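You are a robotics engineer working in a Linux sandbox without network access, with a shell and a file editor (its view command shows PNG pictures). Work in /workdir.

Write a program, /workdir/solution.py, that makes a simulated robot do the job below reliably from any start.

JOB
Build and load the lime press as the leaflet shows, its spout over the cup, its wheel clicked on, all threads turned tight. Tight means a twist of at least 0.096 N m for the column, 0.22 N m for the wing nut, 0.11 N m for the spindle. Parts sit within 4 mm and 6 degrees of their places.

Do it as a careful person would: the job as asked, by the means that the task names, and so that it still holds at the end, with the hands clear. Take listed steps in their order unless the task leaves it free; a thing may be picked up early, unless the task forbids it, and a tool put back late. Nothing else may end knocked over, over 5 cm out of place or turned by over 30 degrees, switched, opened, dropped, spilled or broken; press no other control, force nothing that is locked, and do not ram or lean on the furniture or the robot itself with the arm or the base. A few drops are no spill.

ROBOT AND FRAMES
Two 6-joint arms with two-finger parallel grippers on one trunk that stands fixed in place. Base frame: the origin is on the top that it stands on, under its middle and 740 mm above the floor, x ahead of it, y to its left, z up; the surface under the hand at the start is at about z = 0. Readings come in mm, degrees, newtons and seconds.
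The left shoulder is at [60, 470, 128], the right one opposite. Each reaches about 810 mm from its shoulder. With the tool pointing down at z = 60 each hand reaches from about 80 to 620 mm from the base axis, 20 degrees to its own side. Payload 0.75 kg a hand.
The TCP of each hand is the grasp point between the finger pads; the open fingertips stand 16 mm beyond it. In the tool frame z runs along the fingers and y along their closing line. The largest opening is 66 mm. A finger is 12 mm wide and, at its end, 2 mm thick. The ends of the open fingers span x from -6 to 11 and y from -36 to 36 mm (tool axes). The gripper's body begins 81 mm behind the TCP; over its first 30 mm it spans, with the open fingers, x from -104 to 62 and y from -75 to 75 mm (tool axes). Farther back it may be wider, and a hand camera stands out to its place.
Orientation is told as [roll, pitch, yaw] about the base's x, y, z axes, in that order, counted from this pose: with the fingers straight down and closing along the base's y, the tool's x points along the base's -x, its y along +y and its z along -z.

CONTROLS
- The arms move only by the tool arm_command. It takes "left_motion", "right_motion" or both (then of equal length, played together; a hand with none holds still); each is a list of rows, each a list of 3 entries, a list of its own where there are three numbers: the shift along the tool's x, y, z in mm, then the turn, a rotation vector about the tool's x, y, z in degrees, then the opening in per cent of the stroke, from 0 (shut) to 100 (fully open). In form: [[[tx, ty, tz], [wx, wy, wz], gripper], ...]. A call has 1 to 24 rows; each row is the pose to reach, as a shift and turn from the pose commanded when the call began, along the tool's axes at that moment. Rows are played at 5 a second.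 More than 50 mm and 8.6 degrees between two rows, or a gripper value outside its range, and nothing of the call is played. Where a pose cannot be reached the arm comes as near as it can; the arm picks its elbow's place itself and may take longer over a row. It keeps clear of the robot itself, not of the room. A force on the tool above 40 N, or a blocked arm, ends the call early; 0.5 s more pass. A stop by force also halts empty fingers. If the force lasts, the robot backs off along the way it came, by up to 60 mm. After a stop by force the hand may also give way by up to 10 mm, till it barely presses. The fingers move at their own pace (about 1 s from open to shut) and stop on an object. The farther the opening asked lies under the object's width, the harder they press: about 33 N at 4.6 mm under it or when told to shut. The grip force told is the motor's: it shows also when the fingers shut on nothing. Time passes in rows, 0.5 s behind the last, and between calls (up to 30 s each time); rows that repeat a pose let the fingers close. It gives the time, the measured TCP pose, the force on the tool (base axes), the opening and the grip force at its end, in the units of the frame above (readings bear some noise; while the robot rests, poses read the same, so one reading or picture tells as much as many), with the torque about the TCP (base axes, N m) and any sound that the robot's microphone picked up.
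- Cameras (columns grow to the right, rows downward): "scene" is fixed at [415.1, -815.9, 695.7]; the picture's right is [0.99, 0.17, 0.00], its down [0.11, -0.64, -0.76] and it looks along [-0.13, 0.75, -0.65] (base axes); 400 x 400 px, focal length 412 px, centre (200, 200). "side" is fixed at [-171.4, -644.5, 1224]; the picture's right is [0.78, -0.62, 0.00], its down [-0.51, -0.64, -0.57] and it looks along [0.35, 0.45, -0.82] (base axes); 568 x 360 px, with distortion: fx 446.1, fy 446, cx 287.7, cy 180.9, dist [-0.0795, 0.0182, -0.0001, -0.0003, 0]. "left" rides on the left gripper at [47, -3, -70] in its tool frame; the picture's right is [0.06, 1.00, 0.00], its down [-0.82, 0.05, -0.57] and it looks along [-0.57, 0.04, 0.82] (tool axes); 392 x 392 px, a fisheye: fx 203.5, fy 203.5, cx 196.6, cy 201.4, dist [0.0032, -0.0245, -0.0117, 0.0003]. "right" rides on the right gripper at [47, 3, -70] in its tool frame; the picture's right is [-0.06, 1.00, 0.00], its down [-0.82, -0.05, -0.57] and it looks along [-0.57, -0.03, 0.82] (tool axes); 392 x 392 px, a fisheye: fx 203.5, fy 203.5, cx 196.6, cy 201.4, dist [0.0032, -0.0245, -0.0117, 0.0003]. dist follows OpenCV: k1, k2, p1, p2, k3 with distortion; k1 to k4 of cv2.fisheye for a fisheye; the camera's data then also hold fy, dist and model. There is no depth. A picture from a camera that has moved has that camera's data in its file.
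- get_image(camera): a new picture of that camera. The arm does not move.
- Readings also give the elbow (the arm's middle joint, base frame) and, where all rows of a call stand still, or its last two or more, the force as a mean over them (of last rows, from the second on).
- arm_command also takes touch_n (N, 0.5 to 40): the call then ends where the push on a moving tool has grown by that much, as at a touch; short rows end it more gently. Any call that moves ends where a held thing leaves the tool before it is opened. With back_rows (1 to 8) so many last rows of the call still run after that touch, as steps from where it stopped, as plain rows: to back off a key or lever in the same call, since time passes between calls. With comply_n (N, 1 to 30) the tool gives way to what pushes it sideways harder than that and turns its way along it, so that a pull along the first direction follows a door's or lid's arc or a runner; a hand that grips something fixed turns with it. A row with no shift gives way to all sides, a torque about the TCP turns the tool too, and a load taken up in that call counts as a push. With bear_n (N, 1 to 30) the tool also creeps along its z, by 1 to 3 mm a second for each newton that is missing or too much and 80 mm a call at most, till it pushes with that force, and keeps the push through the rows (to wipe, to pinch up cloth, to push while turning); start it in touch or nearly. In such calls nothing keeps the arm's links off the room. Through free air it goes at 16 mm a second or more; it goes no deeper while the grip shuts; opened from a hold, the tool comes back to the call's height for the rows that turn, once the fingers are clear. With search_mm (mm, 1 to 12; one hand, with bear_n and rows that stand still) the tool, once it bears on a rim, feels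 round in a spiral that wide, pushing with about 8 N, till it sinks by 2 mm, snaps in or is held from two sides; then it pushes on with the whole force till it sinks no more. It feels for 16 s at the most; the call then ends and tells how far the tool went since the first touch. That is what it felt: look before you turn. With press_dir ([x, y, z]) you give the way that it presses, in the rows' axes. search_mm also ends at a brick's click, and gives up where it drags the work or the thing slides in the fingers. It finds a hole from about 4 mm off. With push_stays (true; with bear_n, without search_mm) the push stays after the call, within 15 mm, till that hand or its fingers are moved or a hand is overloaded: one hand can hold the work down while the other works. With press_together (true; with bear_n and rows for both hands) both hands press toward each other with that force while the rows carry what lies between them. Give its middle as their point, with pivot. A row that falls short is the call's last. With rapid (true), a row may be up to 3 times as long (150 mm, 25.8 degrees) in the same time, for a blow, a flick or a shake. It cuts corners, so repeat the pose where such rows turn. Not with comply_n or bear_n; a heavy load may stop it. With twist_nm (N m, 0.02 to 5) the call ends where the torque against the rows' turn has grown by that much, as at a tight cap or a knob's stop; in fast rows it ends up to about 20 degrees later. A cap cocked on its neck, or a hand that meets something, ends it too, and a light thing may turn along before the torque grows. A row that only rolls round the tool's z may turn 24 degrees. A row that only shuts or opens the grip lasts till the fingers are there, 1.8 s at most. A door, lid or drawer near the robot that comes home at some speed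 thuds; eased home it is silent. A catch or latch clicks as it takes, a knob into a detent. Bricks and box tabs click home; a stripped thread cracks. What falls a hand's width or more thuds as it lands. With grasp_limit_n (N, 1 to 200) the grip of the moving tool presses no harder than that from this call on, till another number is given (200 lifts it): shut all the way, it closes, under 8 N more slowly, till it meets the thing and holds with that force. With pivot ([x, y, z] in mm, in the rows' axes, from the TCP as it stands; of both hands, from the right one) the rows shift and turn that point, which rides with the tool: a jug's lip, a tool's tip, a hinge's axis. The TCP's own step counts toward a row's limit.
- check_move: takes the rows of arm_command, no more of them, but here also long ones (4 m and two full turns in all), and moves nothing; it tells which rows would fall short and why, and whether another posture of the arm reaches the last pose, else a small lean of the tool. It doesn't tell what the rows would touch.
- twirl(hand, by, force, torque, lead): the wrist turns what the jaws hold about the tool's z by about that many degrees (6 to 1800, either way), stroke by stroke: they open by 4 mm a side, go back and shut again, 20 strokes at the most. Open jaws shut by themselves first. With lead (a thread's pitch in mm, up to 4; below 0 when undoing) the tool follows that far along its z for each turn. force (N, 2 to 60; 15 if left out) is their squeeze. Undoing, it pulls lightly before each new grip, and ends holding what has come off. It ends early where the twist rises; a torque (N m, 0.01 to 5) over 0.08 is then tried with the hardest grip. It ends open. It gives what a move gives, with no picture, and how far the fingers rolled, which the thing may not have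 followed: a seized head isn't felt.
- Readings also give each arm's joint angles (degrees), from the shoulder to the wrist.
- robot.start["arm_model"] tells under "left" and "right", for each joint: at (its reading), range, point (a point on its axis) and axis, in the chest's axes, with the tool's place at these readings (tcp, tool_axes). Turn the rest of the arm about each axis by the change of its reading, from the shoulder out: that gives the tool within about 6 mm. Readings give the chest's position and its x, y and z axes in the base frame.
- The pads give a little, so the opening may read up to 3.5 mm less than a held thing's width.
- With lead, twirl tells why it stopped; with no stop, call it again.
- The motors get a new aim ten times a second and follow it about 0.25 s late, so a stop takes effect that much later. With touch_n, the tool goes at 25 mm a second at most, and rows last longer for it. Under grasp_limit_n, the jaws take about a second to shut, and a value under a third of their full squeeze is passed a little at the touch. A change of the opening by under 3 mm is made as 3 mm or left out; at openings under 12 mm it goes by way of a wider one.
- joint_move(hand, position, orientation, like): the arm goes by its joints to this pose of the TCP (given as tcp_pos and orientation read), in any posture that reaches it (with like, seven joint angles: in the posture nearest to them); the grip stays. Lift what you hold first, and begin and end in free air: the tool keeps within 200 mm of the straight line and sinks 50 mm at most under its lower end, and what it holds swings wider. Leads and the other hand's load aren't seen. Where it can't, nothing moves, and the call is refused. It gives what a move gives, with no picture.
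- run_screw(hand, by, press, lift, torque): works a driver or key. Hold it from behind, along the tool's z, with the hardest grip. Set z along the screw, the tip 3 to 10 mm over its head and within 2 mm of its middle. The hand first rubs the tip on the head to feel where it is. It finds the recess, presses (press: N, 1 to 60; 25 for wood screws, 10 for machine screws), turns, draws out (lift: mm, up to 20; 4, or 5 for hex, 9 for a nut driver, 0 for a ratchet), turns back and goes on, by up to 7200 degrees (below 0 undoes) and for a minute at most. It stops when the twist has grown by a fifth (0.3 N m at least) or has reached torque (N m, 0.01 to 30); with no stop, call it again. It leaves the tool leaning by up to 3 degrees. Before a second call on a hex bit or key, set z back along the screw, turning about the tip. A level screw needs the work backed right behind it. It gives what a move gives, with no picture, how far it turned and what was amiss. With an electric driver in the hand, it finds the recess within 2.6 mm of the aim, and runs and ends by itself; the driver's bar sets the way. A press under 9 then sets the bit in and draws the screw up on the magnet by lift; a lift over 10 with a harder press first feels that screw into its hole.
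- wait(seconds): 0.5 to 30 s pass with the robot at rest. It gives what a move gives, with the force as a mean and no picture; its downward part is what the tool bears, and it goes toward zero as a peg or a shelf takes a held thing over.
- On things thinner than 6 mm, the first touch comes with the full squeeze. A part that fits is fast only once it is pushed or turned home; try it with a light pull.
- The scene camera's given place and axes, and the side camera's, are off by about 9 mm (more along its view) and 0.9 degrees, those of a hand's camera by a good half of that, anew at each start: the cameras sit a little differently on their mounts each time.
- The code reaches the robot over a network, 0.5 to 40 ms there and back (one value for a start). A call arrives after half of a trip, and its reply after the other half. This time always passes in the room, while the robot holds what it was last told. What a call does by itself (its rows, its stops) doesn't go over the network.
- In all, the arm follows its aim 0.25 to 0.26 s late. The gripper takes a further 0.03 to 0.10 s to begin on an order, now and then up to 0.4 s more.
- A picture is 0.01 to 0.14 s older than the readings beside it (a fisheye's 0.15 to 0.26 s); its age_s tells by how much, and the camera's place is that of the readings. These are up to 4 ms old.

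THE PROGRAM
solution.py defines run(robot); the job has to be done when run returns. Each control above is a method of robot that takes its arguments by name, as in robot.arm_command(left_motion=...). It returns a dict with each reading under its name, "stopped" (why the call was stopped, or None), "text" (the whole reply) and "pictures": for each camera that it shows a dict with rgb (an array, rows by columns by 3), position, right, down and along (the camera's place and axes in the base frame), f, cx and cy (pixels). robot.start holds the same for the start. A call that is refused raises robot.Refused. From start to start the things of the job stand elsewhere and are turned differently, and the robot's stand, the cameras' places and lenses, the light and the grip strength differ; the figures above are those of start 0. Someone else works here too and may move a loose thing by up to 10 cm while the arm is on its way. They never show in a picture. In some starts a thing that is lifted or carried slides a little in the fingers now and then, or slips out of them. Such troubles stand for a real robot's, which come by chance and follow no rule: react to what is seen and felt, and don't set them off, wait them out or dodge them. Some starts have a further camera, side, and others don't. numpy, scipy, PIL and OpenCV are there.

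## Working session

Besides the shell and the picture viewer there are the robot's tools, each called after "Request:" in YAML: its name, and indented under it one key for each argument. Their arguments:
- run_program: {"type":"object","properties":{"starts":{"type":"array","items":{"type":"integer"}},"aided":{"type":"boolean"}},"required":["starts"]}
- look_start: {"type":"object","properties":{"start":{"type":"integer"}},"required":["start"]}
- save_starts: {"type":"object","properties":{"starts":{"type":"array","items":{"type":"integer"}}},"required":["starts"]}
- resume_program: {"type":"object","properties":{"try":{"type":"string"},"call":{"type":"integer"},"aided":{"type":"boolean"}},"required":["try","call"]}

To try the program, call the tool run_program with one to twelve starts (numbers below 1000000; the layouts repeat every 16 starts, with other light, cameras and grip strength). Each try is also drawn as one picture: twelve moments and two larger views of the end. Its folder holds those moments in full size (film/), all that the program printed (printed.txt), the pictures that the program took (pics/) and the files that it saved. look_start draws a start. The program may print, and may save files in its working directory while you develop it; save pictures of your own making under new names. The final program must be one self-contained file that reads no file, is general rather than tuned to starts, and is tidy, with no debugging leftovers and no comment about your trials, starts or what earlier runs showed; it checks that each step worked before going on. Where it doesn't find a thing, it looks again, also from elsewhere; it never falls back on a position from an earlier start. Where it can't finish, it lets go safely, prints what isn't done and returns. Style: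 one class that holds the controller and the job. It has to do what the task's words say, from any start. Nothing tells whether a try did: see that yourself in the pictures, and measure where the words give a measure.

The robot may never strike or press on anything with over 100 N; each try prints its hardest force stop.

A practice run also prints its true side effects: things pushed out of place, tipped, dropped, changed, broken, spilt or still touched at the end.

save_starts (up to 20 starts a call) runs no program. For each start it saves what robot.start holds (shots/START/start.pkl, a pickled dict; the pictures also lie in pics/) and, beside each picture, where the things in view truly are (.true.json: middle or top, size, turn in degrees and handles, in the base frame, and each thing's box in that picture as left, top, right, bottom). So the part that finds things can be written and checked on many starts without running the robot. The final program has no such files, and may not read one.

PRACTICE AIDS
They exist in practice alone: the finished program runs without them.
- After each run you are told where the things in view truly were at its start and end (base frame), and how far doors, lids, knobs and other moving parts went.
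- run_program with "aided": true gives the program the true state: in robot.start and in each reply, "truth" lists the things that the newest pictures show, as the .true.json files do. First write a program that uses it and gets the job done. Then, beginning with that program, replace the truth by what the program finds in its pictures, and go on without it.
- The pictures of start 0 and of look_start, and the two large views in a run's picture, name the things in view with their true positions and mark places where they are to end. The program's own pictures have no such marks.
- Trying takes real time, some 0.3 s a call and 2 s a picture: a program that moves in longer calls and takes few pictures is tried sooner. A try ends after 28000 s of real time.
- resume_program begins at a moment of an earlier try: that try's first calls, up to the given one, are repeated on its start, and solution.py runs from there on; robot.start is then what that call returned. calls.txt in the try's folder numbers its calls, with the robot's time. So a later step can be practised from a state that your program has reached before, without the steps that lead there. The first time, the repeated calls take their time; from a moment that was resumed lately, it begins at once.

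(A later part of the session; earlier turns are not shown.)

View /workdir/v/s.png

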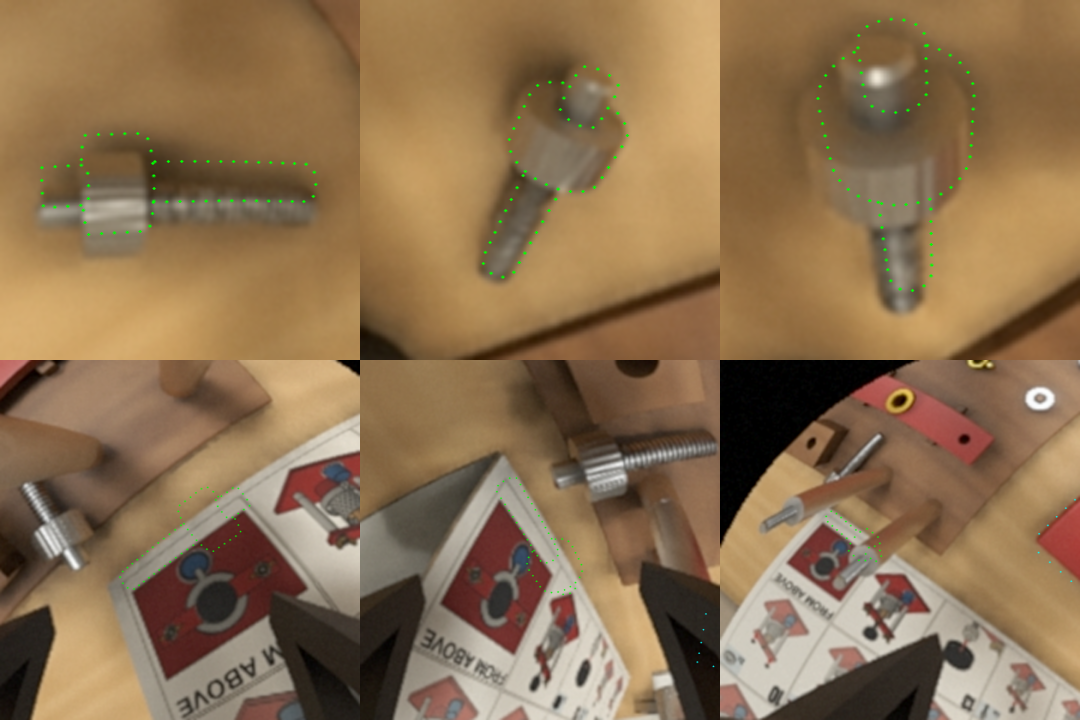

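```bash
cd /workdir; ls; wc -l src/*; cat build.sh
```

```text
__pycache__
build.sh
cal1.pkl
dev.py
dims.py
dims2.py
ex.py
ex_full.py
exlib.py
fit0.py
kin.py
nuis.pkl
off.py
pics
runs
shots
show.py
solution.py
src
start0
t1.py
t10.py
t11.py
t12.py
t13.py
t14.py
t2.py
t3.py
t4.py
t5.py
t5b.py
t6.py
t7.py
t8.py
t9.py
truthlib.py
v
vis.py
  147 src/a_geom.py
  238 src/b_vision.py
  164 src/c_parts.py
  253 src/d_search.py
  192 src/m_motion.py
  110 src/n_sight.py
   35 src/o_stock.py
  202 src/p_hand.py
  137 src/q_set.py
   81 src/r_turn.py
   50 src/x_dbg.py
 1609 total
#!/bin/bash
# build.sh [experiment file [try:call ...]]
cd /workdir; if [ -n "$1" ]; then cat src/[a-w]_*.py src/x_dbg.py $1 > solution.py; else cat src/[a-w]_*.py src/z_*.py > solution.py; fi
for a in "${@:2}"; do python3 -c "
import pickle,base64
t,n='$a'.split(':'); n=int(n); T=float([l for l in open('runs/%s/calls.txt'%t) if l.split()[:1]==[str(n)]][0].split()[1])
print('RESUME.append((%r,%d,%r))'%(T,n,base64.b64encode(pickle.load(open('runs/%s/states.pkl'%t,'rb'))[n])))" >> solution.py; done
python3 -m py_compile solution.py
```

```bash
cd /workdir; cat src/a_geom.py src/b_vision.py
```

```text
"""Builds and loads the lime press with two arms, guided by the hand cameras."""
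import itertools
from types import SimpleNamespace as Data

import cv2
import numpy as np
from scipy.spatial import ConvexHull

HANDS = ("left", "right")
OPEN = 66.0
DEBUG = True
X, Y, Z = np.eye(3)


# ---------------------------------------------------------------- poses (4 x 4, mm, degrees)

def unit(v):
    v = np.asarray(v, float)
    return v / (np.linalg.norm(v, axis=-1, keepdims=True) + 1e-12)


def norm(v):
    return float(np.linalg.norm(v))


def turn(vector):
    return cv2.Rodrigues(np.radians(np.asarray(vector, float)))[0]


def turn_vector(rotation):
    return np.degrees(cv2.Rodrigues(np.ascontiguousarray(rotation))[0].ravel())


def turn_onto(a, b):
    """The shortest turn that takes direction a to direction b."""
    axis = np.cross(a, b)
    return turn(unit(axis) * np.degrees(np.arctan2(norm(axis), np.dot(a, b))))


def angle(a, b):
    return float(np.degrees(np.arctan2(norm(np.cross(a, b)), np.dot(a, b))))


def heading(v):
    return float(np.degrees(np.arctan2(v[1], v[0])))


def wrap(degrees, period=360):
    return (degrees + period / 2) % period - period / 2


def pose(position=(0, 0, 0), rotation=np.eye(3)):
    result = np.eye(4)
    result[:3, :3], result[:3, 3] = rotation, position
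    return result


def inverse(frame):
    return pose(-frame[:3, :3].T @ frame[:3, 3], frame[:3, :3].T)


def place(frame, points):
    return np.asarray(points, float) @ frame[:3, :3].T + frame[:3, 3]


def moved(frame, shift):
    return pose(frame[:3, 3] + shift, frame[:3, :3])


def nudged(frame, step):
    """The frame shifted by step[:3] and turned about its origin by step[3:], in outer axes."""
    return pose(frame[:3, 3] + step[:3], turn(step[3:]) @ frame[:3, :3])


def difference(frame, other):
    """The step that nudges other onto frame."""
    return np.r_[frame[:3, 3] - other[:3, 3], turn_vector(frame[:3, :3] @ other[:3, :3].T)]


def swung(frame, centre, vector):
    rotation = turn(vector)
    return pose(centre + rotation @ (frame[:3, 3] - centre), rotation @ frame[:3, :3])


DOWN = np.diag([-1.0, 1.0, -1.0])


def tool_axes(yaw, lean=0.0):
    """Fingers down and closing level; a positive lean points them forward, away from the camera."""
    return turn(Z * yaw) @ turn(-Y * lean) @ DOWN


# ---------------------------------------------------------------- the arms

UPPER_ARM, FOREARM, HAND_LENGTH = np.array([60.0, 0.0, 300.0]), 300.3, 199.8
WRIST_TO_TOOL = np.array([[0.0, 0.0, 1.0], [0.0, 1.0, 0.0], [-1.0, 0.0, 0.0]])
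JOINT_PLAY = np.array([0.27, 0.55, 0.52, 0.2, 0.22, 0.36])
JOINT_LIMITS = np.array([[-170, -98, 24, -120, 18, -168], [170, 66, 172, 120, 121, 168]])


def arm_frames(shoulder, q):
    """Elbow, wrist, joint axes and tool pose for six joint angles (counted as on the right arm)."""
    waist = turn(Z * q[0])
    upper = waist @ turn(Y * q[1])
    fore = upper @ turn(Y * (q[2] - 90))
    rolled = fore @ turn(X * q[3])
    hand = rolled @ turn(Y * q[4])
    elbow = shoulder + upper @ UPPER_ARM
    wrist = elbow + fore[:, 0] * FOREARM
    axes = np.array([Z, waist[:, 1], waist[:, 1], fore[:, 0], rolled[:, 1], hand[:, 0]])
    return elbow, wrist, axes, pose(wrist + hand[:, 0] * HAND_LENGTH, hand @ turn(X * q[5]) @ WRIST_TO_TOOL)


def forward(shoulder, q):
    return arm_frames(shoulder, q)[3]


def joints_for(shoulder, tool):
    """Joint angles for a tool pose; beyond the reach the arm comes out straight."""
    wrist = tool[:3, 3] - HAND_LENGTH * tool[:3, 2] - shoulder
    upper, bend = norm(UPPER_ARM), np.degrees(np.arctan2(UPPER_ARM[0], UPPER_ARM[2]))
    span = np.clip(norm(wrist), 20, upper + FOREARM - 1e-6)
    at_shoulder = np.degrees(np.arccos((upper ** 2 + span ** 2 - FOREARM ** 2) / (2 * upper * span)))
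    at_elbow = np.degrees(np.arccos((upper ** 2 + FOREARM ** 2 - span ** 2) / (2 * upper * FOREARM)))
    q = [heading(wrist), angle(wrist, Z) - at_shoulder - bend, 180 - at_elbow + bend]
    m = (turn(Z * q[0]) @ turn(Y * (q[1] + q[2] - 90))).T @ tool[:3, :3] @ WRIST_TO_TOOL.T
    hand = [np.arctan2(m[1, 0], -m[2, 0]), np.arccos(np.clip(m[0, 0], -1, 1)), np.arctan2(m[0, 1], m[0, 2])]
    return np.r_[q, np.degrees(hand)]


def reach_to_spare(shoulder, tool):
    """How far a pose is from the end of the arm's reach (mm) or of a joint's range (degrees)."""
    q = joints_for(shoulder, tool)
    stretch = 603 - norm(tool[:3, 3] - HAND_LENGTH * tool[:3, 2] - shoulder)
    return min(stretch, np.delete(q - JOINT_LIMITS[0], 2).min(), (JOINT_LIMITS[1] - q).min())


def sag(shoulder, q):
    """How far the command has to lead each joint to carry the arm's own weight."""
    elbow, wrist, axes, tool = arm_frames(shoulder, q)
    hand = place(tool, [-10, 0, -110])

    def lever(joint, pivot, mass):
        return axes[joint] @ np.cross(mass - pivot, -Z) / 300

    return -np.array([0, 0.2 * lever(1, shoulder, elbow) + 0.42 * lever(1, shoulder, hand),
                      0.52 * lever(2, elbow, hand), lever(3, wrist, hand), 0.75 * lever(4, wrist, hand), 0])


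# ---------------------------------------------------------------- solids and their outlines

def circle(radius, z, centre=(0, 0), count=40):
    a = np.linspace(0, 2 * np.pi, count, endpoint=False)
    return np.c_[centre[0] + radius * np.cos(a), centre[1] + radius * np.sin(a), np.full(count, float(z))]


def solid(*corners):
    corners = np.vstack(corners).astype(float)
    faces = np.unique(np.round(ConvexHull(corners).equations, 5), axis=0)
    return Data(corners=corners, centre=corners.mean(0), faces=faces, low=corners.min(0), high=corners.max(0),
                hollow=None)


def cylinder(radius, low, high, centre=(0, 0)):
    count = 40 if radius > 12 else 24
    radius *= 1 + 3.3 / count ** 2
    return solid(circle(radius, low, centre, count), circle(radius, high, centre, count))


def box(xs, ys, zs):
    return solid(list(itertools.product(xs, ys, zs)))


def hull(corners, eye):
    """Those corners that make the outline of a convex solid, in order."""
    rays = unit(corners - eye)
    mean = unit(rays.mean(0))
    for _ in range(20):
        worst = np.argmin(rays @ mean)
        if rays[worst] @ mean > 0.05:
            break
        mean = unit(mean + 0.2 * rays[worst])
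    local = rays @ turn_onto(Z, mean + 1e-6 * X)
    flat = local[:, :2] / np.maximum(local[:, 2:], 0.01)
    return corners[cv2.convexHull(flat.astype(np.float32), returnPoints=False).ravel()]


def line_edges(chain, inside, eye, closed=True, spacing=0.011):
    """Samples along a chain of points, each as (point, point further on, point on the inner side)."""
    chain = np.vstack([chain, chain[:1]]) if closed else np.asarray(chain, float)
    run = np.r_[0, np.cumsum(np.linalg.norm(np.diff(unit(chain - eye), axis=0), axis=1) + 1e-9)]
    count = max(3, int(run[-1] / spacing))
    at = (np.arange(count) + 0.5) * run[-1] / count
    piece = np.searchsorted(run, at) - 1
    along = chain[piece + 1] - chain[piece]
    points = chain[piece] + along * ((at - run[piece]) / (run[piece + 1] - run[piece]))[:, None]
    return np.stack([points, points + 0.3 * unit(along), points + 0.3 * unit(inside - points)], 1)


def hidden(points, eye, body):
    """Whether the solid lies between the eye and each point."""
    start = body.faces[:, :3] @ eye + body.faces[:, 3] + 0.15
    slope = (points - eye) @ body.faces[:, :3].T
    cross = -start / np.where(np.abs(slope) < 1e-9, 1e-9, slope)
    enter = np.where(slope < 0, cross, 0).max(1)
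    leave = np.where(slope >= 0, cross, 1).min(1)
    return enter < leave


def outline(form, eye, spacing=0.011):
    """The visible edges of a shape: the outlines of its solids, its upper rims and the floor of its hollow."""
    pieces = []
    for body in form.solids:
        edges = line_edges(hull(body.corners, eye), body.centre, eye, spacing=spacing)
        for other in form.solids:
            if other is not body:
                edges = edges[~hidden(edges[:, 0], eye, other)]
        pieces.append(edges)
    for rim in form.rims:
        if eye[2] - rim[0, 2] > 0.15 * norm(eye - rim.mean(0)):
            edges = line_edges(rim, rim.mean(0), eye, spacing=spacing)
            for body in form.solids:
                edges = edges[~hidden(edges[:, 0] + Z * 0.1, eye, body)]
            on_outline = np.linalg.norm(edges[:, None, 0] - np.vstack(pieces)[:, 0], axis=2).min(1, initial=99.0)
            pieces.append(edges[on_outline > 0.55 * spacing * norm(eye - rim.mean(0))])
    if form.hollow and eye[2] > form.hollow[2] + 10:
        radius, floor, top = form.hollow
        edges = line_edges(circle(radius, floor), Z * floor, eye, spacing=spacing)
        at_top = edges[:, 0] + (eye - edges[:, 0]) * (top - floor) / (eye[2] - floor)
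        pieces.append(edges[np.hypot(*at_top[:, :2].T) < radius - 1.5])
    return np.vstack(pieces)


# ---------------------------------------------------------------- pictures

def to_pixels(lens, points):
    """Pixels of points given in the axes of a fisheye camera."""
    off_axis = np.hypot(points[..., 0], points[..., 1]) + 1e-9
    theta = np.minimum(np.arctan2(off_axis, points[..., 2]), 1.35)
    k, t = lens.dist, theta * theta
    scale = lens.f * theta * (1 + t * (k[0] + t * (k[1] + t * (k[2] + t * k[3])))) / off_axis
    return points[..., :2] * scale[..., None] + lens.centre


def pixel_rays(lens, pixels):
    flat = (np.asarray(pixels, float) - lens.centre) / lens.f
    radius = np.linalg.norm(flat, axis=-1, keepdims=True) + 1e-9
    k, grid = lens.dist, np.linspace(0, 1.35, 200)
    t = grid * grid
    theta = np.interp(radius, grid * (1 + t * (k[0] + t * (k[1] + t * (k[2] + t * k[3])))), grid)
    return np.concatenate([flat / radius * np.sin(theta), np.cos(theta)], -1)


def project(view, points):
    return to_pixels(view.lens, (points - view.camera[:3, 3]) @ view.camera[:3, :3])


def sample(image, pixels, outside=0):
    flat = np.ascontiguousarray(pixels.reshape(-1, 2), np.float32)
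    padded = np.zeros((-(-len(flat) // 1024) * 1024 or 1024, 2), np.float32)
    padded[:len(flat)] = flat
    values = cv2.remap(image, padded.reshape(-1, 1024, 2), None, cv2.INTER_LINEAR, borderValue=outside)
    return values.reshape(-1, *image.shape[2:])[:len(flat)].reshape(*pixels.shape[:-1], *image.shape[2:])


def paint(mask, lens, seen_at, solids):
    """Marks where solids appear, given their frame in the camera's axes."""
    for body in solids:
        corners = place(seen_at, body.corners)
        if corners[:, 2].max() > 5:
            rim = line_edges(hull(corners, np.zeros(3)), corners.mean(0), np.zeros(3), spacing=0.03)[:, 0]
            cv2.fillPoly(mask, [np.round(to_pixels(lens, rim) * 8).astype(np.int32)], 1, shift=3)
    return mask


def grown(mask, pixels):
    return cv2.dilate(mask, cv2.getStructuringElement(cv2.MORPH_ELLIPSE, (2 * pixels + 1,) * 2))


def edge_hits(lens, image, blocked, edges, reach):
    """Looks across each edge sample for the picture's edge: place, outward normal and weight.

    In an image of one channel only a fall from the inside outward counts.
    """
    pixels = to_pixels(lens, edges)
    at, along = pixels[:, 0], unit(pixels[:, 1] - pixels[:, 0])
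    normal = along[:, ::-1] * [1, -1]
    normal *= np.where(((pixels[:, 2] - at) * normal).sum(1) > 0, -1, 1)[:, None]
    steps = np.arange(-np.ceil(2 * reach) - 2, np.ceil(2 * reach) + 2.1) / 2
    line = at[:, None] + steps[:, None] * normal[:, None]
    profile = sum(sample(image, line + side * along[:, None]) for side in (-1, 0, 1)) / 3
    fall = profile[:, :-2] - profile[:, 2:]
    fall = np.linalg.norm(fall, axis=2) if fall.ndim == 3 else fall
    steps, rows = steps[1:-1], np.arange(len(at))
    peak = (fall[:, 1:-1] >= fall[:, :-2]) & (fall[:, 1:-1] >= fall[:, 2:])
    best = np.argmax(fall[:, 1:-1] * peak * np.exp(-0.7 * (steps[1:-1] / reach) ** 2), 1) + 1
    left, top, right = fall[rows, best - 1], fall[rows, best], fall[rows, best + 1]
    offset = steps[best] + 0.25 * np.clip((right - left) / (2 * top - left - right + 1e-6), -2, 2)
    found = at + normal * offset[:, None]
    seen = (sample(blocked, at, 1) == 0)
    weight = np.clip(top - 0.3, 0, 1) * peak[rows, best - 1] * seen * (sample(blocked, found, 1) == 0)
    return found, normal, weight, seen


def fit(sights, frames_of, information, reaches, start=None):
    """Finds the parameters that lay model edges on picture edges, under a prior around zero.

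    Each sight has lens, image, blocked and edges(eye); frames_of(x) gives the model's frame in
    the camera's axes for each of them.
    """
    x = np.zeros(len(information)) if start is None else start.copy()
    posterior, support, count = information, 0.0, 0
    for reach in reaches:
        frames = frames_of(x)
        shifted = [frames_of(x + 0.01 * axis) for axis in np.eye(len(x))]
        slopes, gaps, weights, seen = [], [], [], []
        for index, (sight, frame) in enumerate(zip(sights, frames)):
            edges = sight.edges(inverse(frame)[:3, 3])
            found, normal, weight, shown = edge_hits(sight.lens, sight.image, sight.blocked, place(frame, edges), reach)
            points = np.array([place(each[index], edges[:, 0]) for each in [frames] + shifted])
            gap = ((to_pixels(sight.lens, points) - found) * normal).sum(2)
            slopes.append((gap[1:] - gap[0]).T * 100)
            gaps.append(gap[0]), weights.append(weight), seen.append(shown)
        slope, gap, weight, seen = np.vstack(slopes), np.hstack(gaps), np.hstack(weights), np.hstack(seen)
        step, noise = np.zeros(len(x)), max(0.9, reach / 2.5)
        for scale in np.geomspace(reach, max(0.45, reach / 6), 6):
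            trust = weight / (1 + ((gap + slope @ step) / scale) ** 2) ** 1.5 / noise ** 2
            posterior = information + slope.T @ (slope * trust[:, None])
            step = -np.linalg.solve(posterior, slope.T @ (gap * trust) + information @ x)
        x = x + step
        count = int(seen.sum())
        support = float((np.minimum(2 * weight, 1) * (np.abs(gap + slope @ step) < 0.8)).sum() / max(count, 1))
    return Data(x=x, information=posterior, support=support, count=count)


def colour_image(rgb):
    return 6 * np.log(cv2.GaussianBlur(rgb.astype(np.float32), (0, 0), 0.7) + 40)


def edge_field(image):
    """Strength and direction of the edges in an image, the direction as a doubled angle."""
    across, down = (cv2.Sobel(image, -1, *order, scale=0.125) for order in ((1, 0), (0, 1)))
    field = np.dstack([(across ** 2 - down ** 2).sum(2), (2 * across * down).sum(2)])
    strength = np.linalg.norm(field, axis=2, keepdims=True) + 1e-6
    return cv2.GaussianBlur(field / strength * np.clip(np.sqrt(strength) - 0.15, 0, 0.8), (0, 0), 0.8)


def red_image(rgb):
    r, g, b = cv2.split(cv2.GaussianBlur(rgb.astype(np.float32), (0, 0), 0.7))
    return 9 * (r - 2 * g + b) / (cv2.GaussianBlur(r, (0, 0), 4) + 80)


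def dark_image(rgb):
    return -colour_image(rgb.max(2))


FINGER_OUTLINE = np.array([[21, 25.7, -45.8], [8.85, 0.2, 14.2], [-1, 0.1, 14.2], [-23.7, 6.1, -49.8]])


def finger_edges(width):
    pieces = []
    for side in (-1, 1):
        corners = (FINGER_OUTLINE + Y * width / 2) * [1, side, 1]
        inside = np.array([4, side * (width / 2 + 3), -8])
        for first, low, high, count in ((0, 0.25, 0.95, 12), (1, 0.15, 0.85, 4), (2, 0.04, 0.7, 12)):
            along = corners[first + 1] - corners[first]
            points = corners[first] + np.linspace(low, high, count)[:, None] * along
            pieces.append(np.stack([points, points + 0.3 * unit(along), points + 0.3 * unit(inside - points)], 1))
    return np.vstack(pieces)


def gripper_mask(lens, mount, width, size):
    """Where the gripper itself, or the rim of the lens, fills a hand camera's picture."""
    mask = np.ones(size, np.uint8)
    cv2.circle(mask, tuple(np.round(lens.centre).astype(int).tolist()), int(1.1 * lens.f), 0, -1)
    mask[int(lens.centre[1] + 0.58 * lens.f):] = 1
    mask[:2] = mask[:, :2] = mask[:, -2:] = 1
    for side in (-1, 1):
        corners = (FINGER_OUTLINE + Y * width / 2) * [1, side, 1]
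        rim = np.vstack([np.linspace(a, b, 8) for a, b in zip(corners, corners[1:])])
        rim = to_pixels(lens, place(inverse(mount), rim))
        far = lens.centre[0] + side * size[1]
        rim = np.vstack([[[far, rim[2, 1] - 12], rim[2] + [side * 25, -8]], rim[2:], [[far, size[0] * 2]]])
        cv2.fillPoly(mask, [np.round(rim).astype(np.int32)], 1)
    return mask
```

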